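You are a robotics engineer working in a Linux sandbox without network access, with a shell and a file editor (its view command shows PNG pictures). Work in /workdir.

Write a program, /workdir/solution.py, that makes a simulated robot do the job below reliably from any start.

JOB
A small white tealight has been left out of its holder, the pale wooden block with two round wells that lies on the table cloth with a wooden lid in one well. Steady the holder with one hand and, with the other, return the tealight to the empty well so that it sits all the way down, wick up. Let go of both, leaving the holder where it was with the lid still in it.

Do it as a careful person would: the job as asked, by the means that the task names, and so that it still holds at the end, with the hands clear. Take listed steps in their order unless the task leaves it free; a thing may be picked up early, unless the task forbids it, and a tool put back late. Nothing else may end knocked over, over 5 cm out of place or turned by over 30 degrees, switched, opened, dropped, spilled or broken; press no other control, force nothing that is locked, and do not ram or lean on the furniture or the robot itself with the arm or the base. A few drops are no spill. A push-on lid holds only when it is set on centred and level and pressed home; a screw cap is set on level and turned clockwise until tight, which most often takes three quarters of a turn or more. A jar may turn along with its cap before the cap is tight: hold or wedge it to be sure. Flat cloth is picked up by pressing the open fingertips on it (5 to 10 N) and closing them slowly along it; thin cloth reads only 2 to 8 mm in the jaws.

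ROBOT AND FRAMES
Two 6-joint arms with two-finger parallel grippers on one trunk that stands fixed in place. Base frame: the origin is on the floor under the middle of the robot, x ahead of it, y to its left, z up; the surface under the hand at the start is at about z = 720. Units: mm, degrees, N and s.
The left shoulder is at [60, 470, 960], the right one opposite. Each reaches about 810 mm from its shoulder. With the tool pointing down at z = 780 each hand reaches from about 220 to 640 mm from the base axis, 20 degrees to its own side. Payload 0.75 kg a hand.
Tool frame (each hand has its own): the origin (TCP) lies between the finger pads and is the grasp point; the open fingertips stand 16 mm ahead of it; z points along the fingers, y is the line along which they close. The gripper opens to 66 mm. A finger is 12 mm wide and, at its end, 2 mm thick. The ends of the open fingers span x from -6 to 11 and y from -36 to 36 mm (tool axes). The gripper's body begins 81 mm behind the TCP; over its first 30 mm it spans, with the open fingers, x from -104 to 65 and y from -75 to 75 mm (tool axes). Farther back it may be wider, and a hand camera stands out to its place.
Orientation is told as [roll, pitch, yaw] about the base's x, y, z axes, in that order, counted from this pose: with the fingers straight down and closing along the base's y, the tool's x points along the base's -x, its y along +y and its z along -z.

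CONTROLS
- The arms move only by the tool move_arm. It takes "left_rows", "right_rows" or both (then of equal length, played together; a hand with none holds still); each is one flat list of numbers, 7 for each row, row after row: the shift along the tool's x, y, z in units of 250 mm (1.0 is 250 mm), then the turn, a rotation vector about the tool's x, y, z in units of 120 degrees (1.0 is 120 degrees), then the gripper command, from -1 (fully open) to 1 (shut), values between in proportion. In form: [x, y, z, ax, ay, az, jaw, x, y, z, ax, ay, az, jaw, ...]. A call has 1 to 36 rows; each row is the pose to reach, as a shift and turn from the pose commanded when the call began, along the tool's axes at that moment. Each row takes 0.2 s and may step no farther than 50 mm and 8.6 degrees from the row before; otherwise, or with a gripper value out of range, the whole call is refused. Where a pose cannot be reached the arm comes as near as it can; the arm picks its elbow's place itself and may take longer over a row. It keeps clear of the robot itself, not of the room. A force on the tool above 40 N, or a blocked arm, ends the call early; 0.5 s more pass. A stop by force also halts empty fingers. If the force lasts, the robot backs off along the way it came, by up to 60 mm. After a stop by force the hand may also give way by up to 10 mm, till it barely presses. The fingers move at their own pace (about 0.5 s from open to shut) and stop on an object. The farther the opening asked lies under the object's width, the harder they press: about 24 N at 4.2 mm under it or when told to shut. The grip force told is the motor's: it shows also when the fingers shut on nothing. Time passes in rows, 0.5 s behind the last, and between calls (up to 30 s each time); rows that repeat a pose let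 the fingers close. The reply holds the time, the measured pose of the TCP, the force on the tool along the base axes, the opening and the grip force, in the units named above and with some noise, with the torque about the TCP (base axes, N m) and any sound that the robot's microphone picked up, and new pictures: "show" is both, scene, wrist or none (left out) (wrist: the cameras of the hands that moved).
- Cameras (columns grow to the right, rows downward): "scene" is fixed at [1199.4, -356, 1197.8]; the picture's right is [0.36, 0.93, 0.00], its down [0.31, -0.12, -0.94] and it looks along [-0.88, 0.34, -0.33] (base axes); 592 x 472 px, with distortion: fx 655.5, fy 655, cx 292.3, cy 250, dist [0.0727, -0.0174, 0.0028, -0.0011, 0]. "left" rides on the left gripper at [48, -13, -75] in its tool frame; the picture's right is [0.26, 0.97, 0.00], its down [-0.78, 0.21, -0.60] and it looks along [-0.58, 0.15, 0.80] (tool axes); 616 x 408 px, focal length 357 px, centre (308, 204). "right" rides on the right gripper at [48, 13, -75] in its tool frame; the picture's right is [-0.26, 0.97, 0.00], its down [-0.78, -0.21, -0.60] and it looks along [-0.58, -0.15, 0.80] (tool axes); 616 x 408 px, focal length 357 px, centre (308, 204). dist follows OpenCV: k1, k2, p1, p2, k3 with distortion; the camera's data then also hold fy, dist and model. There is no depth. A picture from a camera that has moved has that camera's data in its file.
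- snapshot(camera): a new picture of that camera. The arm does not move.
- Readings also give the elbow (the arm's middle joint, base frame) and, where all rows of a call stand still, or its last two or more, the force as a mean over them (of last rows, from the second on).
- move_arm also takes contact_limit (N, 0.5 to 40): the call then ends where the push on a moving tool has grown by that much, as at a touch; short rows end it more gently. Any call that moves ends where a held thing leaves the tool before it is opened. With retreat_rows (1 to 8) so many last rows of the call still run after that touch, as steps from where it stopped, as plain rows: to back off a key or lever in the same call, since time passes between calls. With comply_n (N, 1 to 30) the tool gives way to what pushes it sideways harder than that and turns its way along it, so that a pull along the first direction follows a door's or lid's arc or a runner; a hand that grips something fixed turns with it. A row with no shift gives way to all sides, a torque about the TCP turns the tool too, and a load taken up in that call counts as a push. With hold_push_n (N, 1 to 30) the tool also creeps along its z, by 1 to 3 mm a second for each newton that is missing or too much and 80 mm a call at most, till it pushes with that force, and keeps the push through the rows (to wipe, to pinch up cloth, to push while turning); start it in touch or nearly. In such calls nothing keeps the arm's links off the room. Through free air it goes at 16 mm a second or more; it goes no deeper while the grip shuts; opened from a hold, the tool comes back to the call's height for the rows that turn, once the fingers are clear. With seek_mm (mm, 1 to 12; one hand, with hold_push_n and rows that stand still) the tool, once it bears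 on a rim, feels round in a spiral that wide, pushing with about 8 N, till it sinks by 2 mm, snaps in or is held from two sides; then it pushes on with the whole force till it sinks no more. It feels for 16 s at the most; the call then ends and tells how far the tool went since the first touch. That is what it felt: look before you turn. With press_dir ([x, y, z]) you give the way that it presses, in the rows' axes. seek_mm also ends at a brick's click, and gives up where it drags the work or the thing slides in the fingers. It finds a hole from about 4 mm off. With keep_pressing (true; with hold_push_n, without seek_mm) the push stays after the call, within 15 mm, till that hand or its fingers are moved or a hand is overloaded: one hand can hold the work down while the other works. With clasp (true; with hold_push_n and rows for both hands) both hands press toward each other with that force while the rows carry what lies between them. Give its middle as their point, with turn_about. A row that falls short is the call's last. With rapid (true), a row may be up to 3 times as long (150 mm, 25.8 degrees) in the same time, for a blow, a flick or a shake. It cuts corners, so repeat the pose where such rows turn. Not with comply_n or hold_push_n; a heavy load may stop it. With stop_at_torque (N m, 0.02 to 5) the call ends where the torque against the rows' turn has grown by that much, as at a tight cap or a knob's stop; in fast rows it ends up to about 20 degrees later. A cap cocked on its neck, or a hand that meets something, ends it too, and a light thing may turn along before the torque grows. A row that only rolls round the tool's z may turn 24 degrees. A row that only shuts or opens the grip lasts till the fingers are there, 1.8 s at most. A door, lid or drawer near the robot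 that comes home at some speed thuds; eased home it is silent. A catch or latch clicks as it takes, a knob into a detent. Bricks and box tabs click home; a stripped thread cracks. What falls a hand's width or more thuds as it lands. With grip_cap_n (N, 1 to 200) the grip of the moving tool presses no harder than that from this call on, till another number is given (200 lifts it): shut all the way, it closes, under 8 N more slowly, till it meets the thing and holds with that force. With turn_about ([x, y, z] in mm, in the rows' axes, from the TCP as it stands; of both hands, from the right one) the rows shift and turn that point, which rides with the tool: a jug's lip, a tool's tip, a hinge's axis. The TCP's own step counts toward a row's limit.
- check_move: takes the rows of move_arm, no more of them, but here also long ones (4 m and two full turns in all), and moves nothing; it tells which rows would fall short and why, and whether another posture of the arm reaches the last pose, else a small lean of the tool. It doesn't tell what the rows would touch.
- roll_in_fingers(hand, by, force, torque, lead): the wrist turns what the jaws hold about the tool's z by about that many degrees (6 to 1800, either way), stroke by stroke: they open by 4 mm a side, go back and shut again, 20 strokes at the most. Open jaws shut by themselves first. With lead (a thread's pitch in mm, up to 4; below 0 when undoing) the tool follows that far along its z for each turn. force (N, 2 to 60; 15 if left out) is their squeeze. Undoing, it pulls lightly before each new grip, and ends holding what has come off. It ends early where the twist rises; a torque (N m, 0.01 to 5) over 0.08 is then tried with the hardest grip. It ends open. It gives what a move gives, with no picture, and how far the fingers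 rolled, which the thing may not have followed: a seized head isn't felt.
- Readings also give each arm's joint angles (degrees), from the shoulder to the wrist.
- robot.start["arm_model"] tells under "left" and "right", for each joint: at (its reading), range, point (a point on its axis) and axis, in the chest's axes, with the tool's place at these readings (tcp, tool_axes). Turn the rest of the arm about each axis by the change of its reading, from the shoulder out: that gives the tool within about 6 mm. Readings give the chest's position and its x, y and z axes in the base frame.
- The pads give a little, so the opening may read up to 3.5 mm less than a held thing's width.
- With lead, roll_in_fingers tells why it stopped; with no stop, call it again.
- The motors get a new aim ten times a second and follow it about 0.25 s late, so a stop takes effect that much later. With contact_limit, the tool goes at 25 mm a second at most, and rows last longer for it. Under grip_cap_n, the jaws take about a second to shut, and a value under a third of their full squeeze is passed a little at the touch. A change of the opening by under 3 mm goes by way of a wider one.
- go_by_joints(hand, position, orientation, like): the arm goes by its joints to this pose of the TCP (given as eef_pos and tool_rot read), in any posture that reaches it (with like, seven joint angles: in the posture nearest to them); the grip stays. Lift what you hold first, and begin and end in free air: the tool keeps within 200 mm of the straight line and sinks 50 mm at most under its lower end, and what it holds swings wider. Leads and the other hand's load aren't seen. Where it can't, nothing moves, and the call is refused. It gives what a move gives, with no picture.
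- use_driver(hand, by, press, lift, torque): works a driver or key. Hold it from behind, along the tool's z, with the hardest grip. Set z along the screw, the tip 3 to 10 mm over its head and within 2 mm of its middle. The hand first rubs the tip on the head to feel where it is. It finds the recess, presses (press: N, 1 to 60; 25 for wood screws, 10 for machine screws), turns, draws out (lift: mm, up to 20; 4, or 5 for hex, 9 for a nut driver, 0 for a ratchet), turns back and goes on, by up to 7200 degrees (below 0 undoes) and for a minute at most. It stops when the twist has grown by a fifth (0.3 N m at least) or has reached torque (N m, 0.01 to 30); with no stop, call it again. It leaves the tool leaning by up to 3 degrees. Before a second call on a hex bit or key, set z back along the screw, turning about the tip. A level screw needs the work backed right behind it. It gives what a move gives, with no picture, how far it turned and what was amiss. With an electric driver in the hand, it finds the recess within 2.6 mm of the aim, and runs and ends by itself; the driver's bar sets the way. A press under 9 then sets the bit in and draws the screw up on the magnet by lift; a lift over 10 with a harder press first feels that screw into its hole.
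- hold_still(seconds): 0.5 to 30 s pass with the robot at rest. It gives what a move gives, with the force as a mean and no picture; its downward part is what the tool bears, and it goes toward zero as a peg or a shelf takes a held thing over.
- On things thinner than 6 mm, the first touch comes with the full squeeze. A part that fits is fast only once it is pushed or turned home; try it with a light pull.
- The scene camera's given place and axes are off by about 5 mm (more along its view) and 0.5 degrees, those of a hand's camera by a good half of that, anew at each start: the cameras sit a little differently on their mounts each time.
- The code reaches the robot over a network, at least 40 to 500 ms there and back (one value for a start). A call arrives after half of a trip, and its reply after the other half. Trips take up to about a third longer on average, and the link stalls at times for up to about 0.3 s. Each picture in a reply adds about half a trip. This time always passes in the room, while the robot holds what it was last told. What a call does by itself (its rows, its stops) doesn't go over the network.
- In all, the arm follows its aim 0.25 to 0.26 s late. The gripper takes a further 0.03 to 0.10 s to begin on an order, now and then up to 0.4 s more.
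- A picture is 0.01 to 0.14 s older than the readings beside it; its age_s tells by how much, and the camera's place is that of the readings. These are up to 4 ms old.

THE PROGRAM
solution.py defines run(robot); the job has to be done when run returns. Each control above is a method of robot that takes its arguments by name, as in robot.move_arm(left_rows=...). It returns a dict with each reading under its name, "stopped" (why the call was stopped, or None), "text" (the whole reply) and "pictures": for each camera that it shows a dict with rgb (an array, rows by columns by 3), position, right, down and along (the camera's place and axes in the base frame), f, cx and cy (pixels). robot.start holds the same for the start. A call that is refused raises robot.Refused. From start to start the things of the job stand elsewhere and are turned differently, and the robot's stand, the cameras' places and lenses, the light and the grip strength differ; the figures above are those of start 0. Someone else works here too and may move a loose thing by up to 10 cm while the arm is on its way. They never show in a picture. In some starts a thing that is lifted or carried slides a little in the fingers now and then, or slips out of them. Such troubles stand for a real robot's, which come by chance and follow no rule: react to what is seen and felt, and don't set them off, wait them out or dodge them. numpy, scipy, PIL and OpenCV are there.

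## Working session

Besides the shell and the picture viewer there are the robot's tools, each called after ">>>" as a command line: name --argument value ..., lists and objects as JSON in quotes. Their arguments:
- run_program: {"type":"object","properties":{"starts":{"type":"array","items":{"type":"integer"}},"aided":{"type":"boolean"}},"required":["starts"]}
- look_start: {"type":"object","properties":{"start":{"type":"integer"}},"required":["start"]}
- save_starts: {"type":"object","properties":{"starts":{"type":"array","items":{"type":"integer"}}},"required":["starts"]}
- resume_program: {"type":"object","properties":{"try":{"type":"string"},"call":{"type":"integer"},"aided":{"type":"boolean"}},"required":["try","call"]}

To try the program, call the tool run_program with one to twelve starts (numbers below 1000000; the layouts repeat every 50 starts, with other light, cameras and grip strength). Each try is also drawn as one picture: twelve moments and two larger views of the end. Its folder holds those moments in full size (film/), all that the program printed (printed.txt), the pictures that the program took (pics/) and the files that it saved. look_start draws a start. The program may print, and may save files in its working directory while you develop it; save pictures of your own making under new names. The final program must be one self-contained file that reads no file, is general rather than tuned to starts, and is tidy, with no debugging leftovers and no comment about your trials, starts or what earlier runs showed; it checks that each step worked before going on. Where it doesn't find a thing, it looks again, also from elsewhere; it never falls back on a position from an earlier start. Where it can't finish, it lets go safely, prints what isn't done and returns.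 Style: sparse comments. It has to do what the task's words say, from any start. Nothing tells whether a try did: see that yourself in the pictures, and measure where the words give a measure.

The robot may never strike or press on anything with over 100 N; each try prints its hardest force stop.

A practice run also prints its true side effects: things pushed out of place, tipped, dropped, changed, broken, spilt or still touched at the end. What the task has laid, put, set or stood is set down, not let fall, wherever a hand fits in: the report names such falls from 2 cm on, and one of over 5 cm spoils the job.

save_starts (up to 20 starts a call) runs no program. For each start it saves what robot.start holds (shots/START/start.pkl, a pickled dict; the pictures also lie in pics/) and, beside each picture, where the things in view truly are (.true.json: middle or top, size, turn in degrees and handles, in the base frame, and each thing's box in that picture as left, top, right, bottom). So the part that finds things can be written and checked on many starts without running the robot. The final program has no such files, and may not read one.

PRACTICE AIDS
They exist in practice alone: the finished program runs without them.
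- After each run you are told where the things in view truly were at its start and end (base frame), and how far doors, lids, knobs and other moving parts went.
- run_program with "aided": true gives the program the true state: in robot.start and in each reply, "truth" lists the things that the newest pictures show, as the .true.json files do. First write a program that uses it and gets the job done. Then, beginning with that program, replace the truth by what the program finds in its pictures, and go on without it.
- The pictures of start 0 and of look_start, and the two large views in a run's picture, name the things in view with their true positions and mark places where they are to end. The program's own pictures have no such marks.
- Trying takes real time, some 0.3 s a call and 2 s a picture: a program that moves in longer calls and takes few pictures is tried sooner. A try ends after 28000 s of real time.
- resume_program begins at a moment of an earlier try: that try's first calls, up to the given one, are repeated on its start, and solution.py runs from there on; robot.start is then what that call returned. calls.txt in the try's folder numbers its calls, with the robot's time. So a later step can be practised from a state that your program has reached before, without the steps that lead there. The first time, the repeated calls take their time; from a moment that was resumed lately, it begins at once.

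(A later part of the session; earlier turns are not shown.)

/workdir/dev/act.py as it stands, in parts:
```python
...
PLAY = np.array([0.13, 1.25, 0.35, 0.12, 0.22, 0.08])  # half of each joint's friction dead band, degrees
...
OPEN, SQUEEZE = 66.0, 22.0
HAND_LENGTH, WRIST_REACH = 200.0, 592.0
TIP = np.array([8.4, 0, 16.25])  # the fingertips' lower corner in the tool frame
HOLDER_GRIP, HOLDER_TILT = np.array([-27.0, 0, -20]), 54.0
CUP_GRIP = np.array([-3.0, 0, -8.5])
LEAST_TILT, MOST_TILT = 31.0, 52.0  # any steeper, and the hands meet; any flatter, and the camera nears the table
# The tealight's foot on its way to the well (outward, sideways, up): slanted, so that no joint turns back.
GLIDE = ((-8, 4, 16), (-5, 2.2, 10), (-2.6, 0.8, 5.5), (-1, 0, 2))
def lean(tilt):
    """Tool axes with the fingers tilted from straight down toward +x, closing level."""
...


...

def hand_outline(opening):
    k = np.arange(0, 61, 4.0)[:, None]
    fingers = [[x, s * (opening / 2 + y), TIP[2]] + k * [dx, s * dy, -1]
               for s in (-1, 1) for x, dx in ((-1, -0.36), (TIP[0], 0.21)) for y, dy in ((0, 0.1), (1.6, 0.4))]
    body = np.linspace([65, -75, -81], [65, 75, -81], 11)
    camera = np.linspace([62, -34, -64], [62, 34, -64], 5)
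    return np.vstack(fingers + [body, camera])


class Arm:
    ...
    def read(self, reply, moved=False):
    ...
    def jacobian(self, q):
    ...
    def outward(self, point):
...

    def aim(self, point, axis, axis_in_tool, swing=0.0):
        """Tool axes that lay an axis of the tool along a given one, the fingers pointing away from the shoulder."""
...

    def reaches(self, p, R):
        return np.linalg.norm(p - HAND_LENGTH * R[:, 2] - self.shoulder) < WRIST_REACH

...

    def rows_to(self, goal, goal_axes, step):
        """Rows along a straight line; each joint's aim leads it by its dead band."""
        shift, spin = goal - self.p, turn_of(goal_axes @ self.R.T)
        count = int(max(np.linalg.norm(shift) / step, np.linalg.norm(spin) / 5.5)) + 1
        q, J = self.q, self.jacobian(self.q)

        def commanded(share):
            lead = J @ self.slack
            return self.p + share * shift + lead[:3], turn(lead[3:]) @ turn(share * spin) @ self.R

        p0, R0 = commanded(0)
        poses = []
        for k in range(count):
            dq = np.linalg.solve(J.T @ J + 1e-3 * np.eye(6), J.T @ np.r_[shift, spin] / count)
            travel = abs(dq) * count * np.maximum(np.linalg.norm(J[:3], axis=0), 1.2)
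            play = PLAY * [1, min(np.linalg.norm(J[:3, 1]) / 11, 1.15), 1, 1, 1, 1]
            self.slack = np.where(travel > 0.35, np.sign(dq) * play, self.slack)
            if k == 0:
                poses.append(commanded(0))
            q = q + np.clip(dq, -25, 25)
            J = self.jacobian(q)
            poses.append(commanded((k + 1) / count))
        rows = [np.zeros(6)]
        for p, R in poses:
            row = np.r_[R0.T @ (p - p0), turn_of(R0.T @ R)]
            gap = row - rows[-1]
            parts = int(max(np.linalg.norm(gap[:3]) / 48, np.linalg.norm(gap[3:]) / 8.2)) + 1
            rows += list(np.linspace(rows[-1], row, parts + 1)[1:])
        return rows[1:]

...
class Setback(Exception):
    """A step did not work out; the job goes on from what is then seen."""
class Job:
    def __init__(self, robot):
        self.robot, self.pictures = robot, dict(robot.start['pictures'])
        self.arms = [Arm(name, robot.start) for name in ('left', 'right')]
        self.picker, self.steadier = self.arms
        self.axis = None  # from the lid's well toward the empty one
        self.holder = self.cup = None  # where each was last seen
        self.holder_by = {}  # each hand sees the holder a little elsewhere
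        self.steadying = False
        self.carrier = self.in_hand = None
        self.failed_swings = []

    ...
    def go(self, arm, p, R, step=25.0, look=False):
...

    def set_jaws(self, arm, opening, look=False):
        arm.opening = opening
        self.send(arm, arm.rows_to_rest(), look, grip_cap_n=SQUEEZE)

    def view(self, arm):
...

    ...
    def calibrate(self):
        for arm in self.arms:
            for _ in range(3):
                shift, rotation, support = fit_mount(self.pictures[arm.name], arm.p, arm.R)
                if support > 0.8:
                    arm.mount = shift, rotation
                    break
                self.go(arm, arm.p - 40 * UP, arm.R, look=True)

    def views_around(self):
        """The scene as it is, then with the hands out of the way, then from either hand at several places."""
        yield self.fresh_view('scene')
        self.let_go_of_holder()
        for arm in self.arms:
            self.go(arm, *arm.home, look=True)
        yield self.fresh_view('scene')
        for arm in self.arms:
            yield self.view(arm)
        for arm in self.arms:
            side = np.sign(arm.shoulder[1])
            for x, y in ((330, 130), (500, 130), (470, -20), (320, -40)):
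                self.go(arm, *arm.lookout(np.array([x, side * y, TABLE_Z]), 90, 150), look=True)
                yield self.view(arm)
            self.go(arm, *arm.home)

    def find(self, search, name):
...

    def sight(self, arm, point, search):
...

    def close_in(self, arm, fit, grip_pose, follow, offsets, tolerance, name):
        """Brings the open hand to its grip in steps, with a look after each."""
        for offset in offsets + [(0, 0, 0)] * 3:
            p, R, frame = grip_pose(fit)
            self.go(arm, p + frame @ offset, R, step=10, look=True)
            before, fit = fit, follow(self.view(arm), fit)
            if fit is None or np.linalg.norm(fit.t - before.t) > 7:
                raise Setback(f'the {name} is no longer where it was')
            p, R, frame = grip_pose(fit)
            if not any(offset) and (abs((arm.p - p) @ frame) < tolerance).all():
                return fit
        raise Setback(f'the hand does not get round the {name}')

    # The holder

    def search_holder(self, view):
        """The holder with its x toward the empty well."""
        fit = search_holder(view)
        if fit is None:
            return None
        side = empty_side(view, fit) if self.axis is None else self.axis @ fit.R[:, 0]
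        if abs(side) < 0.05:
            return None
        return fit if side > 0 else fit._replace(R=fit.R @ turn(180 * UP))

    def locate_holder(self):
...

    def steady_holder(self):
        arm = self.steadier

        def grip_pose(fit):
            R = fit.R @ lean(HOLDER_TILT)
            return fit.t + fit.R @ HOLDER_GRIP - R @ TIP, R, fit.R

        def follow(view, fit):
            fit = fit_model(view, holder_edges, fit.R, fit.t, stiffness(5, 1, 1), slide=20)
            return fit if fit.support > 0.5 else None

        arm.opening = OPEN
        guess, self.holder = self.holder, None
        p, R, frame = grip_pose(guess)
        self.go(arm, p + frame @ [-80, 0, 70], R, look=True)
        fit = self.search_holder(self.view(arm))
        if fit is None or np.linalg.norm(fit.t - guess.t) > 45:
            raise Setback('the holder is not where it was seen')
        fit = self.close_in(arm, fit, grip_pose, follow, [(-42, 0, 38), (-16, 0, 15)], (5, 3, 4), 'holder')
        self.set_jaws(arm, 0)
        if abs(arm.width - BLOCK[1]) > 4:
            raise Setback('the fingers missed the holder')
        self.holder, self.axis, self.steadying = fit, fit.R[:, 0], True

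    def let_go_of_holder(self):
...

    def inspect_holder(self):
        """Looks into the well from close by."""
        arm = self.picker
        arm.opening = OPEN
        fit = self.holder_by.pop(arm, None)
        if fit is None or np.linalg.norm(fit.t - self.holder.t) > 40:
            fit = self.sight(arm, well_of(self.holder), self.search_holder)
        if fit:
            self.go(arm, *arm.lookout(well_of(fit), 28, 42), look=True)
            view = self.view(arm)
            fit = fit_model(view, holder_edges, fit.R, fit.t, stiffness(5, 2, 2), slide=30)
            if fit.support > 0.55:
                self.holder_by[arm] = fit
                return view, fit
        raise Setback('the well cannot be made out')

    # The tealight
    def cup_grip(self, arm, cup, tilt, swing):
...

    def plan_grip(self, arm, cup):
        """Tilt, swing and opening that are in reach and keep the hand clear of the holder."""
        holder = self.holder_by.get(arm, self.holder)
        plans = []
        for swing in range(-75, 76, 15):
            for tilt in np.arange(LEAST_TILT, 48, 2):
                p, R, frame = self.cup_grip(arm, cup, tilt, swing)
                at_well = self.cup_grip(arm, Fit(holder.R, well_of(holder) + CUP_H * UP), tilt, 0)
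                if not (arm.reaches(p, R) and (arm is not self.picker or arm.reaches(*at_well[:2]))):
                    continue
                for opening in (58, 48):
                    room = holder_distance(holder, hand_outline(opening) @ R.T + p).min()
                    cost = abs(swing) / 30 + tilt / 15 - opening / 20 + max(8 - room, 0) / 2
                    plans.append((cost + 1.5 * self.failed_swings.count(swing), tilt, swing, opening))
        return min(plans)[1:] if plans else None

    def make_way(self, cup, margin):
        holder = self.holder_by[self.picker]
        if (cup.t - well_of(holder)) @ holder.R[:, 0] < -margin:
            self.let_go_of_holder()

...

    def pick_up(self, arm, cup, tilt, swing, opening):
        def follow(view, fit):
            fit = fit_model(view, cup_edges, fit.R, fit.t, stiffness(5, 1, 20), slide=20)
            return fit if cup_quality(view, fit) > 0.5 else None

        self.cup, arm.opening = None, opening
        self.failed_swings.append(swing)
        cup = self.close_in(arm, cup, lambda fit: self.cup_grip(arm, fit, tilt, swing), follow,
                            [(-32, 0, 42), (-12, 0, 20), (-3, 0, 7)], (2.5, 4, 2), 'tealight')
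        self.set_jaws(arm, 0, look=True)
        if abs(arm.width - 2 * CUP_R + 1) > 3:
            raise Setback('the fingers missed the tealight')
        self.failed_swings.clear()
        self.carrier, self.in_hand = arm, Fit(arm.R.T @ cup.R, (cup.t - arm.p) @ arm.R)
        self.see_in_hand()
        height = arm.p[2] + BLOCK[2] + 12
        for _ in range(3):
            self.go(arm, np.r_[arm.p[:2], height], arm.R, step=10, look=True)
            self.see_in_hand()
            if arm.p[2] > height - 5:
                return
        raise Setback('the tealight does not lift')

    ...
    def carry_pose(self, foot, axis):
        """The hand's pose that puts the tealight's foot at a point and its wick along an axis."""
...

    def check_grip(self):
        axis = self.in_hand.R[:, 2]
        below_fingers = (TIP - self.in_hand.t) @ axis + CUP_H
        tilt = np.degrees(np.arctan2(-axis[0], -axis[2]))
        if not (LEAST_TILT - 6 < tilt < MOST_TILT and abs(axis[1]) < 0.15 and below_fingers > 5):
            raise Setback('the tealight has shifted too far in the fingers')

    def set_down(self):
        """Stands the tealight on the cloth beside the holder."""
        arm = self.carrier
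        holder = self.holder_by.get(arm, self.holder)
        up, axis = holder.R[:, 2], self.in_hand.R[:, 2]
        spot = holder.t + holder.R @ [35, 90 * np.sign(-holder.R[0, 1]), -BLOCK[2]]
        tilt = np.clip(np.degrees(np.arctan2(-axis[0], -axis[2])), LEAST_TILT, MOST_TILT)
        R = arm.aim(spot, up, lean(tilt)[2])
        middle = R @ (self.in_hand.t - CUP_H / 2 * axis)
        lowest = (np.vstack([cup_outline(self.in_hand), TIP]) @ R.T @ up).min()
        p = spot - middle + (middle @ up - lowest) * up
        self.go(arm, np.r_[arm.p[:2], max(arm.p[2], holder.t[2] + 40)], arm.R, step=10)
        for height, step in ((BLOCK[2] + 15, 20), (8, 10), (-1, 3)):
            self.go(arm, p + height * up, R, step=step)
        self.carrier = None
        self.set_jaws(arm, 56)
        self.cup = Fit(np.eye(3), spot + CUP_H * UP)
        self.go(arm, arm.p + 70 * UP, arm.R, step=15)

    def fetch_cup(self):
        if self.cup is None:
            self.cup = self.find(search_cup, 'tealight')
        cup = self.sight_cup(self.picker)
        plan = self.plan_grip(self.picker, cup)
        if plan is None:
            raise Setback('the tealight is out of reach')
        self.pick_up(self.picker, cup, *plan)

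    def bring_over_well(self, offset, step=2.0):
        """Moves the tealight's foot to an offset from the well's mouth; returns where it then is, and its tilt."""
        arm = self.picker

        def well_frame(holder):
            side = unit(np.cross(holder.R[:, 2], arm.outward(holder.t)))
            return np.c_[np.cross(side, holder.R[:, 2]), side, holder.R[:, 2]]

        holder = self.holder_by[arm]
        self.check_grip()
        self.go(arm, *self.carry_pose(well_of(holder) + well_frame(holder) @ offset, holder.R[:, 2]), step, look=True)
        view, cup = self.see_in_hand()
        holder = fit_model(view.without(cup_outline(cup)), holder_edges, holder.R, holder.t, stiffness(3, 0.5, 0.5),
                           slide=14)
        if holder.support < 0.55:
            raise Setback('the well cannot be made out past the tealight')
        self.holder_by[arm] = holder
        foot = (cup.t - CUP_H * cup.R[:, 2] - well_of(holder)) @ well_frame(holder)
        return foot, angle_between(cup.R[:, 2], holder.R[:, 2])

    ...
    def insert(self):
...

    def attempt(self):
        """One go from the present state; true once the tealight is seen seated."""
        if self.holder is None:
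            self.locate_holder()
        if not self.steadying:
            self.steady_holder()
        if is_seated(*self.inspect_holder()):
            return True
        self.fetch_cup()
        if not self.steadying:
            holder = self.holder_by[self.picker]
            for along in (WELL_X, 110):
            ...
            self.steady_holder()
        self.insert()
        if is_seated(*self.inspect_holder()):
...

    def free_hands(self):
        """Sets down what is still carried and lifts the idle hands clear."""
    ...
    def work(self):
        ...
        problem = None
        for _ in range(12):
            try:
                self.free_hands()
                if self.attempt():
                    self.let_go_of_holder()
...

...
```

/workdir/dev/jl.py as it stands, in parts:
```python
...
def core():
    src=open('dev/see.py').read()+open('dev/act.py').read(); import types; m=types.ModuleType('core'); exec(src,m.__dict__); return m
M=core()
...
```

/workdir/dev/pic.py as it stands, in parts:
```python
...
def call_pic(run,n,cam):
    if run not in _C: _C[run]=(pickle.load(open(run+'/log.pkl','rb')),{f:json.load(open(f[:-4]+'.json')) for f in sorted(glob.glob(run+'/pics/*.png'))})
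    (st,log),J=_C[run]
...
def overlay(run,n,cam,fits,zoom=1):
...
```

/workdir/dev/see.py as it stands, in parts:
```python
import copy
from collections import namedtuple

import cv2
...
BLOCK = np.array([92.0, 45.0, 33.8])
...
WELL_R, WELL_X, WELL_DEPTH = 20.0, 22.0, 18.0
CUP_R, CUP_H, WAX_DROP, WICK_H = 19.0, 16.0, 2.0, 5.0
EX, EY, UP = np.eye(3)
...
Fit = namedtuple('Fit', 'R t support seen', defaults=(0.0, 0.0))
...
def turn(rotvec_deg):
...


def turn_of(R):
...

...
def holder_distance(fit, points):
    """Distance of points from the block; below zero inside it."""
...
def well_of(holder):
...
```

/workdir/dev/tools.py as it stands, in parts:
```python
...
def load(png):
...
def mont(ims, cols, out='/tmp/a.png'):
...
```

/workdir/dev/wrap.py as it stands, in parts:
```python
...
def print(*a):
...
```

```bash
cd /workdir; cp dev/act.py dev/act_012.py; python3 - <<'E'
s=open('dev/act.py').read()
def sub(a,b,new,incl=False):
    global s
    i=s.index(a); j=s.index(b,i); s=s[:i]+new+s[j:]
def rep(a,b):
    global s
    assert s.count(a)==1,(a,s.count(a)); s=s.replace(a,b)
rep("HAND_LENGTH, WRIST_REACH = 200.0, 592.0\n","HAND_LENGTH = 200.0\n# Shoulder to wrist: the more an arm is stretched, the more its joints' friction reads as a collision.\nEASY_REACH, LONG_REACH, FULL_REACH = 547.0, 572.0, 595.0\n")
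sub("LEAST_TILT, MOST_TILT","# The tealight's foot","LEAST_TILT, MOST_TILT = 31.0, 45.0  # any steeper, and the hands meet; any flatter, and the well is hard to see\n")
rep("    return np.vstack(fingers + [body, camera])\n","    return np.vstack(fingers), np.vstack([body, camera])\n")
rep('''def hand_outline(opening):
''','''def eased(length, least):
    """Shares of a way of so many full steps; they shrink toward its end, lest the arm overshoot."""
    left, shares = length, []
    while left > least:
        left -= np.clip(left / 2, least, 1)
        shares.append(1 - left / length)
    return shares + [1.0]


def hand_outline(opening):
''')
sub("    def reaches(self","    def rows_to(self",'''    def stretch(self, p, R):
        return np.linalg.norm(p - HAND_LENGTH * R[:, 2] - self.shoulder)

    def lookout(self, point, back, up):
        """A pose behind and above a point from which the hand's camera sees it."""
        p = point - back * self.outward(point) + up * UP
        poses = [(p, self.aim(point, UP, lean(tilt)[2])) for tilt in np.arange(LEAST_TILT, 56, 2)]
        return next((pose for pose in poses if self.stretch(*pose) < EASY_REACH), poses[-1])

''')
sub("    def rows_to(self","        rows = [np.zeros(6)]",'''    def rows_to(self, goal, goal_axes, step):
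        """Rows along a straight line; each joint's aim leads it by its dead band."""
        shift, spin = goal - self.p, turn_of(goal_axes @ self.R.T)
        length = max(np.linalg.norm(shift) / step, np.linalg.norm(spin) / 5.5)
        q, J = self.q, self.jacobian(self.q)

        def commanded(share):
            lead = J @ self.slack
            return self.p + share * shift + lead[:3], turn(lead[3:]) @ turn(share * spin) @ self.R

        p0, R0 = commanded(0)
        poses, done = [], 0.0
        for share in eased(length, min(2 / step, 1)):
            dq = np.linalg.solve(J.T @ J + 1e-3 * np.eye(6), J.T @ np.r_[shift, spin])
            levers = np.maximum(np.linalg.norm(J[:3], axis=0), 1.2)
            play = PLAY * [1, min(levers[1] / 11, 1.15), 1, 1, 1, 1]
            self.slack = np.where(abs(dq) * levers > 0.35, np.sign(dq) * play, self.slack)
            if not poses:
                poses.append(commanded(0))
            q = q + np.clip(dq * (share - done), -25, 25)
            J, done = self.jacobian(q), share
            poses.append(commanded(share))
''')
sub("    def close_in(self","    # The holder",'''    def close_in(self, arm, fit, grip_pose, follow, offsets, tolerance, name):
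        """Brings the open hand to its grip in steps, with a look after each."""
        offsets = offsets + [(0, 0, 0)] * 6
        for offset in offsets:
            p, R, frame = grip_pose(fit)
            self.go(arm, p + frame @ offset, R, step=12, look=True)
            before, fit = fit, follow(self.view(arm), fit)
            if fit is None or np.linalg.norm(fit.t - before.t) > (20 if offset is offsets[0] else 7):
                raise Setback(f'the {name} is no longer where it was')
            p, R, frame = grip_pose(fit)
            if not any(offset) and (abs((arm.p - p) @ frame) < tolerance).all():
                return fit
        raise Setback(f'the hand does not get round the {name}')

''')
rep("if abs(side) < 0.05:","if abs(side) < 0.12:")
sub("    def plan_grip(self","    def make_way(self",'''    def plan_grip(self, arm, cup, for_well):
        """Tilt, swing and opening that are in reach and keep the hand clear of the holder."""
        holder = self.holder_by.get(arm, self.holder)
        over_well = Fit(holder.R, well_of(holder) + CUP_H * UP)
        most_tilt, reach = (MOST_TILT, LONG_REACH) if for_well else (MOST_TILT + 8, FULL_REACH)
        plans = []
        for tilt in np.arange(LEAST_TILT, most_tilt + 1, 2):
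            later = arm.stretch(*self.cup_grip(arm, over_well, tilt, 0)[:2]) if for_well else 0
            for swing, opening in itertools.product(range(-75, 76, 15), (58, 48)):
                p, R, _ = self.cup_grip(arm, cup, tilt, swing)
                stretch = max(arm.stretch(p, R), later)
                fingers, body = (holder_distance(holder, part @ R.T + p).min() for part in hand_outline(opening))
                if stretch < reach and body > 5:
                    cost = (abs(swing) / 30 + tilt / 15 - opening / 20 + max(8 - fingers, 0) / 2
                            + max(stretch - EASY_REACH, 0) / 15 + 0.7 * self.failed_swings.count(swing))
                    plans.append((cost, tilt, swing, opening))
        return min(plans)[1:] if plans else None

''')
sub("    def make_way(self","    def pick_up(self",'''    def make_way(self, arm, cup, margin):
        """Takes the other hand away where it would hinder this one."""
        if arm is self.steadier:
            self.let_go_of_holder()
            self.go_home(self.picker)
        elif (cup.t - well_of(self.holder_by[arm])) @ self.axis < -margin:
            self.let_go_of_holder()

    def sight_cup(self, arm):
        cup, self.cup = self.cup, None
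        for _ in range(4):
            self.make_way(arm, cup, 20)
            guess, cup = cup, self.sight(arm, cup.t, search_cup)
            if cup is None:
                break
            if np.linalg.norm(cup.t - guess.t) < 40:
                self.make_way(arm, cup, 8)
                return cup
        raise Setback('the tealight is not where it was seen')

''')
rep('''        self.cup, arm.opening = None, opening
        self.failed_swings.append(swing)
        cup = self.close_in(arm, cup, lambda fit: self.cup_grip(arm, fit, tilt, swing), follow,
                            [(-32, 0, 42), (-12, 0, 20), (-3, 0, 7)], (2.5, 4, 2), 'tealight')
''','''        self.cup, arm.opening = cup, opening
        self.failed_swings.append(swing)
        cup = self.close_in(arm, cup, lambda fit: self.cup_grip(arm, fit, tilt, swing), follow,
                            [(-32, 0, 42), (-12, 0, 20), (-3, 0, 7)], (2.5, 4, 2), 'tealight')
''')
rep('''        height = arm.p[2] + BLOCK[2] + 12
''','''        height = arm.p[2] + BLOCK[2] + 16
''')
rep("< tilt < MOST_TILT and","< tilt < MOST_TILT + 6 and")
rep("[35, 90 * np.sign(-holder.R[0, 1]), -BLOCK[2]]","[65, 80 * np.sign(-holder.R[0, 1]), -BLOCK[2]]")
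rep("LEAST_TILT, MOST_TILT)\n        R = arm.aim(spot","LEAST_TILT, MOST_TILT + 8)\n        R = arm.aim(spot")
rep('''        self.go(arm, arm.p + 70 * UP, arm.R, step=15)
''','''        self.go(arm, arm.p + 70 * UP, arm.R, step=15)
        if arm is self.steadier:
            self.go_home(arm)
''')
sub("    def fetch_cup(self","    def bring_over_well(self",'''    def fetch_cup(self):
        """Ends with the tealight in the picker; from an awkward place it is first moved to a handier one."""
        for _ in range(4):
            if self.cup is None:
                self.cup = self.find(search_cup, 'tealight')
            direct = self.plan_grip(self.picker, self.cup, True) is not None
            arm = self.picker if direct else min(self.arms, key=lambda a: np.linalg.norm(self.cup.t - a.shoulder))
            self.cup = self.sight_cup(arm)
            plan = self.plan_grip(arm, self.cup, direct)
            if plan:
                self.pick_up(arm, self.cup, *plan)
                if direct:
                    return
                self.set_down()
        raise Setback('the tealight is out of reach')

''')
rep('''    def set_jaws(self''','''    def go_home(self, arm, look=False):
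        if np.linalg.norm(arm.p - arm.home[0]) > 30 or look:
            self.go(arm, *arm.home, step=35, look=look)

    def set_jaws(self''')
rep("            self.go(arm, *arm.home, look=True)\n","            self.go_home(arm)\n")
rep('''        for arm in self.arms:
            yield self.view(arm)
''','')
rep("                yield self.view(arm)\n            self.go(arm, *arm.home)\n","                yield self.view(arm)\n            self.go_home(arm)\n")
rep("        for arm in self.arms:\n            self.go(arm, *arm.home)\n","        for arm in self.arms:\n            self.go_home(arm)\n")
rep('''    def go_home(self, arm, look=False):
        if np.linalg.norm(arm.p - arm.home[0]) > 30 or look:
            self.go(arm, *arm.home, step=35, look=look)
''','''    def go_home(self, arm):
        if np.linalg.norm(arm.p - arm.home[0]) > 30:
            self.go(arm, *arm.home, step=35)
''')
rep('''    def attempt(self):''','''    def attempt(self, first):''')
rep('''        if not self.steadying:
            self.steady_holder()
        if is_seated''','''        if first:
            self.steady_holder()
        if is_seated''')
rep('''        for _ in range(12):
            try:
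                self.free_hands()
                if self.attempt():''','''        for count in range(12):
            try:
                self.free_hands()
                if self.attempt(count == 0):''')
open('dev/act.py','w').write(s)
t=open('dev/see.py').read()
if 'itertools' not in t: open('dev/see.py','w').write(t.replace('import copy\n','import copy\nimport itertools\n'))
E
grep -n "self.holder\b" dev/act.py
```

```text
154:        self.holder = self.cup = None  # where each was last seen
261:        self.holder = self.find(self.search_holder, 'holder')
264:            self.axis = self.holder.R[:, 0]
279:        guess, self.holder = self.holder, None
289:        self.holder, self.axis, self.steadying = fit, fit.R[:, 0], True
304:        if fit is None or np.linalg.norm(fit.t - self.holder.t) > 40:
305:            fit = self.sight(arm, well_of(self.holder), self.search_holder)
324:        holder = self.holder_by.get(arm, self.holder)
418:        holder = self.holder_by.get(arm, self.holder)
506:        if self.holder is None:
```

```bash
cd /workdir; python3 - <<'E'
s=open('dev/act.py').read()
def rep(a,b):
    global s
    assert s.count(a)==1,(a,s.count(a)); s=s.replace(a,b)
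rep("        self.steadying = False\n        self.carrier","        self.holder_lost, self.steadying = True, False\n        self.carrier")
rep("        self.holder = self.find(self.search_holder, 'holder')\n","        self.holder = self.find(self.search_holder, 'holder')\n        self.holder_lost, self.holder_by = False, {}\n")
rep('''        arm.opening = OPEN
        guess, self.holder = self.holder, None
        p, R, frame = grip_pose(guess)
''','''        arm.opening, self.holder_lost = OPEN, True
        p, R, frame = grip_pose(self.holder)
''')
rep("np.linalg.norm(fit.t - guess.t) > 45:","np.linalg.norm(fit.t - self.holder.t) > 45:")
rep("        self.holder, self.axis, self.steadying = fit, fit.R[:, 0], True\n","        self.holder = self.holder_by[arm] = fit\n        self.axis, self.holder_lost, self.steadying = fit.R[:, 0], False, True\n")
rep("        if self.holder is None:\n","        if self.holder_lost:\n")
rep("        raise Setback('the well cannot be made out')\n","        self.holder_lost = not self.steadying\n        raise Setback('the well cannot be made out')\n")
open('dev/act.py','w').write(s)
E
cat > dev/x2.py <<'E'

_LAY=[(337,59),(373,40),(508,2),(398,103),(435,163),(389,155),(499,2),(453,96),(357,25),(461,29),(459,26),(325,106),(535,46),(567,49),(525,100),(494,85),(346,-13),(536,82),(495,132),(339,164)]
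def _layout(start):
    st=start['truth']; c=[x for x in st if x['name']=='tealight'][0]['centre']
    return int(np.argmin([np.hypot(c[0]-a,c[1]-b) for a,b in _LAY]))
_DROPS=[(-8,4,16),(-5,2.2,10),(-2.6,.8,5.5),(-3.5,0,3),(3,0,3),(0,3.5,3),(-14,2,18),(-20,0,18),(-25,0,18),(-30,0,18),(-36,0,18),(0,-16,12)]
def _exp(robot):
    job=Job(robot); job.calibrate(); job.locate_holder(); job.steady_holder(); job.inspect_holder()
    for _ in range(3):
        try: job.fetch_cup(); break
        except Setback as e: print(e); job.free_hands()
    if not job.steadying:
        holder = job.holder_by[job.picker]
        for along in (WELL_X, 110): job.go(job.picker, *job.carry_pose(holder.t + holder.R @ [along, 0, 15], holder.R[:, 2]), step=15)
        job.steady_holder()
    d=_DROPS[_layout(robot.start)]; arm=job.picker
    job.bring_over_well((d[0]-3,d[1]+1,d[2]+8),15); f=job.bring_over_well(d)[0]; print('DROP',d,f)
    job.set_jaws(arm,52,look=True); job.go(arm,arm.p+40*UP,arm.R,step=8,look=True)
    w=well_of(job.holder_by[arm])
    for back,up in((28,42),(70,75),(125,115)): job.go(arm,*arm.lookout(w,back,up),look=True)
    r=robot.snapshot(camera='scene'); robot.snapshot(camera='right')
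    print([x for x in r['truth'] if x['name']=='tealight'])
_run=_exp
E
cat dev/see.py dev/act.py dev/wrap.py dev/x2.py > solution.py; python3 -c "import solution"
```

```text
(no output)
```

>>> run_program --starts '[50,51,52,53,54,55,56,57,58,59,60,61]' --aided true

```text
start 50: the program ran to its end; ended at 54 s after 24 calls; force stops 0; side effects: block is still touched; picture: runs/013_start50/film.png
truly, at the start (base frame, mm): wooden holder block middle [420.0, -50.0, 736.0], turned -90.0 degrees; tealight middle [337.0, 59.0, 728.0], turned -14.0 degrees; block top [420.0, -29.0, 735.0], turned -90.0 degrees; round wooden lid middle [420.0, -72.0, 740.0], turned -90.0 degrees; felt waxing block middle [600.0, 180.0, 735.0], turned -98.0 degrees; sanding block middle [670.0, -100.0, 735.0], turned -15.0 degrees; beeswax block middle [650.0, -230.0, 732.0], turned -78.0 degrees; foil wrapping sheet middle [410.0, -450.0, 721.0], its own corners [[338.0, -355.0, 721.0], [324.0, -534.0, 720.0], [484.0, -545.0, 720.0], [495.0, -367.0, 721.0]], 100% lying open
truly, at the end (base frame, mm): wooden holder block middle [421.0, -50.0, 737.0], turned -90.0 degrees; tealight middle [421.0, -27.0, 755.0], turned -5.0 degrees; block top [421.0, -29.0, 735.0], turned -90.0 degrees; round wooden lid middle [421.0, -72.0, 741.0], turned -90.0 degrees; sanding block middle [670.0, -100.0, 735.0], turned -15.0 degrees; beeswax block middle [650.0, -230.0, 732.0], turned -78.0 degrees; felt waxing block middle [600.0, 180.0, 735.0], turned -98.0 degrees
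DROP (-8, 4, 16) [-6.8  4.5 15.2]

start 51: the program ran to its end; ended at 54 s after 24 calls; force stops 0; side effects: block is still touched; picture: runs/013_start51/film.png
truly, at the start (base frame, mm): wooden holder block middle [420.0, -100.0, 736.0], turned -90.0 degrees; tealight middle [373.0, 40.0, 728.0], turned -68.0 degrees; block top [420.0, -79.0, 735.0], turned -90.0 degrees; round wooden lid middle [420.0, -122.0, 740.0], turned -90.0 degrees; felt waxing block middle [600.0, 130.0, 735.0], turned -98.0 degrees; beeswax block middle [650.0, -280.0, 732.0], turned -78.0 degrees; sanding block middle [670.0, -150.0, 735.0], turned -15.0 degrees; foil wrapping sheet middle [410.0, -500.0, 721.0], its own corners [[338.0, -405.0, 721.0], [324.0, -584.0, 720.0], [484.0, -595.0, 720.0], [495.0, -417.0, 721.0]], 100% lying open
truly, at the end (base frame, mm): wooden holder block middle [419.0, -100.0, 737.0], turned -90.0 degrees; tealight middle [419.0, -78.0, 755.0], turned -63.0 degrees; block top [419.0, -79.0, 735.0], turned -90.0 degrees; round wooden lid middle [419.0, -122.0, 741.0], turned -90.0 degrees; sanding block middle [670.0, -150.0, 735.0], turned -15.0 degrees; beeswax block middle [650.0, -280.0, 732.0], turned -78.0 degrees
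DROP (-5, 2.2, 10) [-5.4  2.1 10. ]

start 52: the program ran to its end; ended at 55 s after 24 calls; force stops 0; side effects: block is still touched; picture: runs/013_start52/film.png
truly, at the start (base frame, mm): wooden holder block middle [420.0, -50.0, 736.0], turned -90.0 degrees; tealight middle [508.0, 2.0, 728.0], turned -151.0 degrees; block top [420.0, -29.0, 735.0], turned -90.0 degrees; round wooden lid middle [420.0, -72.0, 740.0], turned -90.0 degrees; felt waxing block middle [600.0, 180.0, 735.0], turned -98.0 degrees; foil wrapping sheet middle [410.0, -450.0, 721.0], its own corners [[338.0, -355.0, 721.0], [324.0, -534.0, 720.0], [484.0, -545.0, 720.0], [495.0, -367.0, 721.0]], 100% lying open
truly, at the end (base frame, mm): wooden holder block middle [422.0, -49.0, 737.0], turned -89.0 degrees; tealight middle [422.0, -28.0, 756.0], turned -159.0 degrees; block top [422.0, -28.0, 735.0], turned -89.0 degrees; round wooden lid middle [423.0, -71.0, 741.0], turned -90.0 degrees; sanding block middle [670.0, -100.0, 735.0], turned -15.0 degrees; beeswax block middle [650.0, -230.0, 732.0], turned -78.0 degrees; felt waxing block middle [600.0, 180.0, 735.0], turned -98.0 degrees; foil wrapping sheet middle [410.0, -450.0, 721.0], its own corners [[338.0, -355.0, 721.0], [324.0, -534.0, 720.0], [484.0, -545.0, 720.0], [495.0, -367.0, 721.0]], 100% lying open
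DROP (-2.6, 0.8, 5.5) [-2.7  0.6  3.2]

start 53: the program ran to its end; ended at 56 s after 24 calls; force stops 0; side effects: block is still touched; picture: runs/013_start53/film.png
truly, at the start (base frame, mm): wooden holder block middle [470.0, -50.0, 736.0], turned -90.0 degrees; tealight middle [398.0, 103.0, 728.0], turned 3.0 degrees; block top [470.0, -29.0, 735.0], turned -90.0 degrees; round wooden lid middle [470.0, -72.0, 740.0], turned -90.0 degrees; felt waxing block middle [650.0, 180.0, 735.0], turned -98.0 degrees; foil wrapping sheet middle [460.0, -450.0, 721.0], its own corners [[388.0, -355.0, 721.0], [374.0, -534.0, 720.0], [534.0, -545.0, 720.0], [545.0, -367.0, 721.0]], 100% lying open; beeswax block middle [700.0, -230.0, 732.0], turned -78.0 degrees; sanding block middle [720.0, -100.0, 735.0], turned -15.0 degrees
truly, at the end (base frame, mm): wooden holder block middle [468.0, -49.0, 737.0], turned -91.0 degrees; tealight middle [468.0, -27.0, 756.0], turned 1.0 degrees; block top [468.0, -28.0, 735.0], turned -91.0 degrees; round wooden lid middle [468.0, -71.0, 741.0], turned -90.0 degrees; sanding block middle [720.0, -100.0, 735.0], turned -15.0 degrees; beeswax block middle [700.0, -230.0, 732.0], turned -78.0 degrees; felt waxing block middle [650.0, 180.0, 735.0], turned -98.0 degrees; foil wrapping sheet middle [460.0, -450.0, 721.0], its own corners [[388.0, -355.0, 721.0], [374.0, -534.0, 720.0], [534.0, -545.0, 720.0], [545.0, -367.0, 721.0]], 100% lying open
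DROP (-3.5, 0, 3) [-4.6  1.4  4.3]

start 54: the program ran to its end; ended at 58 s after 24 calls; force stops 0; side effects: block is still touched; picture: runs/013_start54/film.png
truly, at the start (base frame, mm): wooden holder block middle [420.0, -50.0, 736.0], turned -90.0 degrees; tealight middle [435.0, 163.0, 728.0], turned -22.0 degrees; block top [420.0, -29.0, 735.0], turned -90.0 degrees; round wooden lid middle [420.0, -72.0, 740.0], turned -90.0 degrees; felt waxing block middle [600.0, 180.0, 735.0], turned -98.0 degrees; beeswax block middle [650.0, -230.0, 732.0], turned -78.0 degrees; sanding block middle [670.0, -100.0, 735.0], turned -15.0 degrees; foil wrapping sheet middle [410.0, -450.0, 721.0], its own corners [[338.0, -355.0, 721.0], [324.0, -534.0, 720.0], [484.0, -545.0, 720.0], [495.0, -367.0, 721.0]], 100% lying open
truly, at the end (base frame, mm): wooden holder block middle [422.0, -50.0, 737.0], turned -89.0 degrees; tealight middle [421.0, -28.0, 756.0], turned -43.0 degrees; block top [421.0, -28.0, 735.0], turned -89.0 degrees; round wooden lid middle [422.0, -71.0, 741.0], turned -88.0 degrees; sanding block middle [670.0, -100.0, 735.0], turned -15.0 degrees; beeswax block middle [650.0, -230.0, 732.0], turned -78.0 degrees; felt waxing block middle [600.0, 180.0, 735.0], turned -98.0 degrees; foil wrapping sheet middle [410.0, -450.0, 721.0], its own corners [[338.0, -355.0, 721.0], [324.0, -534.0, 720.0], [484.0, -545.0, 720.0], [495.0, -367.0, 721.0]], 100% lying open
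DROP (3, 0, 3) [ 3.2 -0.3  2.2]

start 55: the program ran to its end; ended at 55 s after 24 calls; force stops 0; side effects: block is still touched; picture: runs/013_start55/film.png
truly, at the start (base frame, mm): wooden holder block middle [420.0, 0.0, 736.0], turned -90.0 degrees; tealight middle [389.0, 155.0, 728.0], turned 31.0 degrees; block top [420.0, 21.0, 735.0], turned -90.0 degrees; round wooden lid middle [420.0, -22.0, 740.0], turned -90.0 degrees; felt waxing block middle [600.0, 230.0, 735.0], turned -98.0 degrees; foil wrapping sheet middle [410.0, -400.0, 721.0], its own corners [[338.0, -305.0, 721.0], [324.0, -484.0, 720.0], [484.0, -495.0, 720.0], [495.0, -317.0, 721.0]], 100% lying open; beeswax block middle [650.0, -180.0, 732.0], turned -78.0 degrees; sanding block middle [670.0, -50.0, 735.0], turned -15.0 degrees
truly, at the end (base frame, mm): wooden holder block middle [422.0, 1.0, 737.0], turned -89.0 degrees; tealight middle [421.0, 22.0, 756.0], turned 20.0 degrees; block top [422.0, 22.0, 735.0], turned -89.0 degrees; round wooden lid middle [423.0, -21.0, 741.0], turned -89.0 degrees; sanding block middle [670.0, -50.0, 735.0], turned -15.0 degrees; beeswax block middle [650.0, -180.0, 732.0], turned -78.0 degrees; felt waxing block middle [600.0, 230.0, 735.0], turned -98.0 degrees; foil wrapping sheet middle [410.0, -400.0, 721.0], its own corners [[338.0, -305.0, 721.0], [324.0, -484.0, 720.0], [484.0, -495.0, 720.0], [495.0, -317.0, 721.0]], 100% lying open
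DROP (0, 3.5, 3) [-0.4  2.4  1.3]

start 56: the program ran to its end; ended at 56 s after 24 calls; force stops 0; side effects: block is still touched; picture: runs/013_start56/film.png
truly, at the start (base frame, mm): wooden holder block middle [420.0, -50.0, 736.0], turned -90.0 degrees; tealight middle [499.0, 2.0, 728.0], turned -60.0 degrees; block top [420.0, -29.0, 735.0], turned -90.0 degrees; round wooden lid middle [420.0, -72.0, 740.0], turned -90.0 degrees; foil wrapping sheet middle [410.0, -450.0, 721.0], its own corners [[338.0, -355.0, 721.0], [324.0, -534.0, 720.0], [484.0, -545.0, 720.0], [495.0, -367.0, 721.0]], 100% lying open; felt waxing block middle [600.0, 180.0, 735.0], turned -98.0 degrees; beeswax block middle [650.0, -230.0, 732.0], turned -78.0 degrees; sanding block middle [670.0, -100.0, 735.0], turned -15.0 degrees
truly, at the end (base frame, mm): wooden holder block middle [422.0, -49.0, 737.0], turned -89.0 degrees; tealight middle [415.0, -17.0, 761.0], turned -65.0 degrees; block top [422.0, -28.0, 735.0], turned -89.0 degrees; round wooden lid middle [423.0, -71.0, 741.0], turned -89.0 degrees; sanding block middle [670.0, -100.0, 735.0], turned -15.0 degrees; beeswax block middle [650.0, -230.0, 732.0], turned -78.0 degrees; felt waxing block middle [600.0, 180.0, 735.0], turned -98.0 degrees
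DROP (-14, 2, 18) [-13.3  -0.   19.7]

start 57: the program ran to its end; ended at 55 s after 24 calls; force stops 0; side effects: block is still touched; picture: runs/013_start57/film.png
truly, at the start (base frame, mm): wooden holder block middle [420.0, -100.0, 736.0], turned -90.0 degrees; tealight middle [453.0, 96.0, 728.0], turned -22.0 degrees; block top [420.0, -79.0, 735.0], turned -90.0 degrees; round wooden lid middle [420.0, -122.0, 740.0], turned -90.0 degrees; felt waxing block middle [600.0, 130.0, 735.0], turned -98.0 degrees; beeswax block middle [650.0, -280.0, 732.0], turned -78.0 degrees; foil wrapping sheet middle [410.0, -500.0, 721.0], its own corners [[338.0, -405.0, 721.0], [324.0, -584.0, 720.0], [484.0, -595.0, 720.0], [495.0, -417.0, 721.0]], 100% lying open; sanding block middle [670.0, -150.0, 735.0], turned -15.0 degrees
truly, at the end (base frame, mm): wooden holder block middle [420.0, -100.0, 737.0], turned -89.0 degrees; tealight middle [410.0, -61.0, 762.0], turned -35.0 degrees; block top [420.0, -78.0, 735.0], turned -89.0 degrees; round wooden lid middle [420.0, -121.0, 741.0], turned -89.0 degrees; sanding block middle [670.0, -150.0, 735.0], turned -15.0 degrees; beeswax block middle [650.0, -280.0, 732.0], turned -78.0 degrees; felt waxing block middle [600.0, 130.0, 735.0], turned -98.0 degrees; foil wrapping sheet middle [410.0, -500.0, 721.0], its own corners [[338.0, -405.0, 721.0], [324.0, -584.0, 720.0], [484.0, -595.0, 720.0], [495.0, -417.0, 721.0]], 100% lying open
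DROP (-20, 0, 18) [-20.5   0.6  17.5]

start 58: the program ran to its end; ended at 66 s after 24 calls; force stops 0; side effects: block is still touched; picture: runs/013_start58/film.png
truly, at the start (base frame, mm): wooden holder block middle [420.0, -100.0, 736.0], turned -90.0 degrees; tealight middle [357.0, 25.0, 728.0], turned 154.0 degrees; block top [420.0, -79.0, 735.0], turned -90.0 degrees; round wooden lid middle [420.0, -122.0, 740.0], turned -90.0 degrees; beeswax block middle [650.0, -280.0, 732.0], turned -78.0 degrees; foil wrapping sheet middle [410.0, -500.0, 721.0], its own corners [[338.0, -405.0, 721.0], [324.0, -584.0, 720.0], [484.0, -595.0, 720.0], [495.0, -417.0, 721.0]], 100% lying open; sanding block middle [670.0, -150.0, 735.0], turned -15.0 degrees; felt waxing block middle [600.0, 130.0, 735.0], turned -98.0 degrees
truly, at the end (base frame, mm): wooden holder block middle [420.0, -99.0, 737.0], turned -90.0 degrees; tealight middle [407.0, -59.0, 762.0], turned 154.0 degrees; block top [420.0, -78.0, 735.0], turned -90.0 degrees; round wooden lid middle [420.0, -121.0, 741.0], turned -90.0 degrees; sanding block middle [670.0, -150.0, 735.0], turned -15.0 degrees; beeswax block middle [650.0, -280.0, 732.0], turned -78.0 degrees; felt waxing block middle [600.0, 130.0, 735.0], turned -98.0 degrees
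DROP (-25, 0, 18) [-23.7  -1.2  19.4]

start 59: the program ran to its end; ended at 64 s after 26 calls; force stops 0; side effects: block is still touched; picture: runs/013_start59/film.png
truly, at the start (base frame, mm): wooden holder block middle [420.0, -50.0, 736.0], turned -90.0 degrees; tealight middle [461.0, 29.0, 728.0], turned -179.0 degrees; block top [420.0, -29.0, 735.0], turned -90.0 degrees; round wooden lid middle [420.0, -72.0, 740.0], turned -90.0 degrees; felt waxing block middle [600.0, 180.0, 735.0], turned -98.0 degrees; sanding block middle [670.0, -100.0, 735.0], turned -15.0 degrees; beeswax block middle [650.0, -230.0, 732.0], turned -78.0 degrees
truly, at the end (base frame, mm): wooden holder block middle [419.0, -50.0, 737.0], turned -90.0 degrees; tealight middle [402.0, -5.0, 762.0], turned 173.0 degrees; block top [419.0, -28.0, 735.0], turned -90.0 degrees; round wooden lid middle [419.0, -71.0, 741.0], turned -90.0 degrees; sanding block middle [670.0, -100.0, 735.0], turned -15.0 degrees; beeswax block middle [650.0, -230.0, 732.0], turned -78.0 degrees; felt waxing block middle [600.0, 180.0, 735.0], turned -98.0 degrees
DROP (-30, 0, 18) [-30.   -0.8  19.4]

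start 60: the program ran to its end; ended at 59 s after 24 calls; force stops 0; side effects: block is still touched; picture: runs/013_start60/film.png
truly, at the start (base frame, mm): wooden holder block middle [420.0, -100.0, 736.0], turned -90.0 degrees; tealight middle [459.0, 26.0, 728.0], turned 91.0 degrees; block top [420.0, -79.0, 735.0], turned -90.0 degrees; beeswax block middle [650.0, -280.0, 732.0], turned -78.0 degrees; foil wrapping sheet middle [410.0, -500.0, 721.0], its own corners [[338.0, -405.0, 721.0], [324.0, -584.0, 720.0], [484.0, -595.0, 720.0], [495.0, -417.0, 721.0]], 100% lying open; round wooden lid middle [420.0, -122.0, 740.0], turned -90.0 degrees; sanding block middle [670.0, -150.0, 735.0], turned -15.0 degrees; felt waxing block middle [600.0, 130.0, 735.0], turned -98.0 degrees; small carton middle [791.0, -477.0, 775.0], turned -87.0 degrees; low unfinished wooden box middle [724.0, -692.0, 806.0], turned -90.0 degrees
truly, at the end (base frame, mm): wooden holder block middle [420.0, -100.0, 737.0], turned -90.0 degrees; tealight middle [402.0, -6.0, 728.0], turned -79.0 degrees; block top [420.0, -78.0, 735.0], turned -90.0 degrees; round wooden lid middle [420.0, -121.0, 741.0], turned -90.0 degrees; sanding block middle [670.0, -150.0, 735.0], turned -15.0 degrees; beeswax block middle [650.0, -280.0, 732.0], turned -78.0 degrees; felt waxing block middle [600.0, 130.0, 735.0], turned -98.0 degrees; foil wrapping sheet middle [410.0, -500.0, 721.0], its own corners [[338.0, -405.0, 721.0], [324.0, -584.0, 720.0], [484.0, -595.0, 720.0], [495.0, -417.0, 721.0]], 100% lying open
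DROP (-36, 0, 18) [-36.6   0.1  18. ]

start 61: the program ran to its end; ended at 55 s after 24 calls; force stops 0; side effects: block is still touched; picture: runs/013_start61/film.png
truly, at the start (base frame, mm): wooden holder block middle [420.0, -100.0, 736.0], turned -90.0 degrees; tealight middle [325.0, 106.0, 728.0], turned -156.0 degrees; block top [420.0, -79.0, 735.0], turned -90.0 degrees; round wooden lid middle [420.0, -122.0, 740.0], turned -90.0 degrees; felt waxing block middle [600.0, 130.0, 735.0], turned -98.0 degrees; sanding block middle [670.0, -150.0, 735.0], turned -15.0 degrees; beeswax block middle [650.0, -280.0, 732.0], turned -78.0 degrees
truly, at the end (base frame, mm): wooden holder block middle [422.0, -99.0, 737.0], turned -89.0 degrees; tealight middle [409.0, -87.0, 762.0], turned -158.0 degrees; block top [421.0, -78.0, 736.0], turned -89.0 degrees; round wooden lid middle [422.0, -121.0, 741.0], turned -89.0 degrees; sanding block middle [670.0, -150.0, 735.0], turned -15.0 degrees; beeswax block middle [650.0, -280.0, 732.0], turned -78.0 degrees; felt waxing block middle [600.0, 130.0, 735.0], turned -98.0 degrees
DROP (0, -16, 12) [  1.  -15.7  10.8]
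```

```bash
cd /workdir; for s in 50 51 52 53 54 55 56 57 58 59 60 61; do tail -1 runs/013_start$s/trace.txt | cut -c1-200; done; python3 - <<'E'
import sys; sys.path.insert(0,'dev')
from pic import *
ims=[]
for s in (50,52,54,55,56,59,60,61):
    run=f'runs/013_start{s}'; st,log=pickle.load(open(run+'/log.pkl','rb')); n=len(log)
    for k in (n-4,n-3):
        im=overlay(run,k,'left',[])[:300,130:450]; ims.append(np.ascontiguousarray(im[::-1,::-1])); cv2.putText(ims[-1],f'{s} {k}',(4,14),0,.5,(255,0,255),1)
mont(ims,4)
E
```

```text
[{'name': 'tealight', 'centre': [421.0, -27.0, 755.0], 'size': [38.0, 38.0, 17.0], 'yaw': -5.0, 'tilt': 51, 'foot_top_z': [733.0, 776.0]}]
[{'name': 'tealight', 'centre': [419.0, -78.0, 755.0], 'size': [38.0, 38.0, 17.0], 'yaw': -63.0, 'tilt': 38, 'foot_top_z': [734.0, 777.0]}]
[{'name': 'tealight', 'centre': [422.0, -28.0, 756.0], 'size': [38.0, 38.0, 17.0], 'yaw': -159.0, 'tilt': 25, 'foot_top_z': [738.0, 773.0]}]
[{'name': 'tealight', 'centre': [468.0, -27.0, 756.0], 'size': [38.0, 38.0, 17.0], 'yaw': 1.0, 'tilt': 28, 'foot_top_z': [739.0, 772.0]}]
[{'name': 'tealight', 'centre': [421.0, -28.0, 756.0], 'size': [38.0, 38.0, 17.0], 'yaw': -43.0, 'tilt': 29, 'foot_top_z': [738.0, 773.0]}]
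[{'name': 'tealight', 'centre': [421.0, 22.0, 756.0], 'size': [38.0, 38.0, 17.0], 'yaw': 20.0, 'tilt': 24, 'foot_top_z': [738.0, 774.0]}]
[{'name': 'tealight', 'centre': [415.0, -17.0, 761.0], 'size': [38.0, 38.0, 17.0], 'yaw': -65.0, 'tilt': 0, 'foot_top_z': [753.0, 770.0]}]
[{'name': 'tealight', 'centre': [410.0, -61.0, 762.0], 'size': [38.0, 38.0, 17.0], 'yaw': -35.0, 'tilt': 0, 'foot_top_z': [753.0, 770.0]}]
[{'name': 'tealight', 'centre': [407.0, -59.0, 762.0], 'size': [38.0, 38.0, 17.0], 'yaw': 154.0, 'tilt': 0, 'foot_top_z': [753.0, 770.0]}]
[{'name': 'tealight', 'centre': [402.0, -5.0, 762.0], 'size': [38.0, 38.0, 17.0], 'yaw': 173.0, 'tilt': 0, 'foot_top_z': [753.0, 770.0]}]
[{'name': 'tealight', 'centre': [402.0, -6.0, 728.0], 'size': [38.0, 38.0, 17.0], 'yaw': -79.0, 'tilt': 180, 'foot_top_z': [720.0, 737.0]}]
[{'name': 'tealight', 'centre': [409.0, -87.0, 762.0], 'size': [38.0, 38.0, 17.0], 'yaw': -158.0, 'tilt': 0, 'foot_top_z': [753.0, 771.0]}]
```

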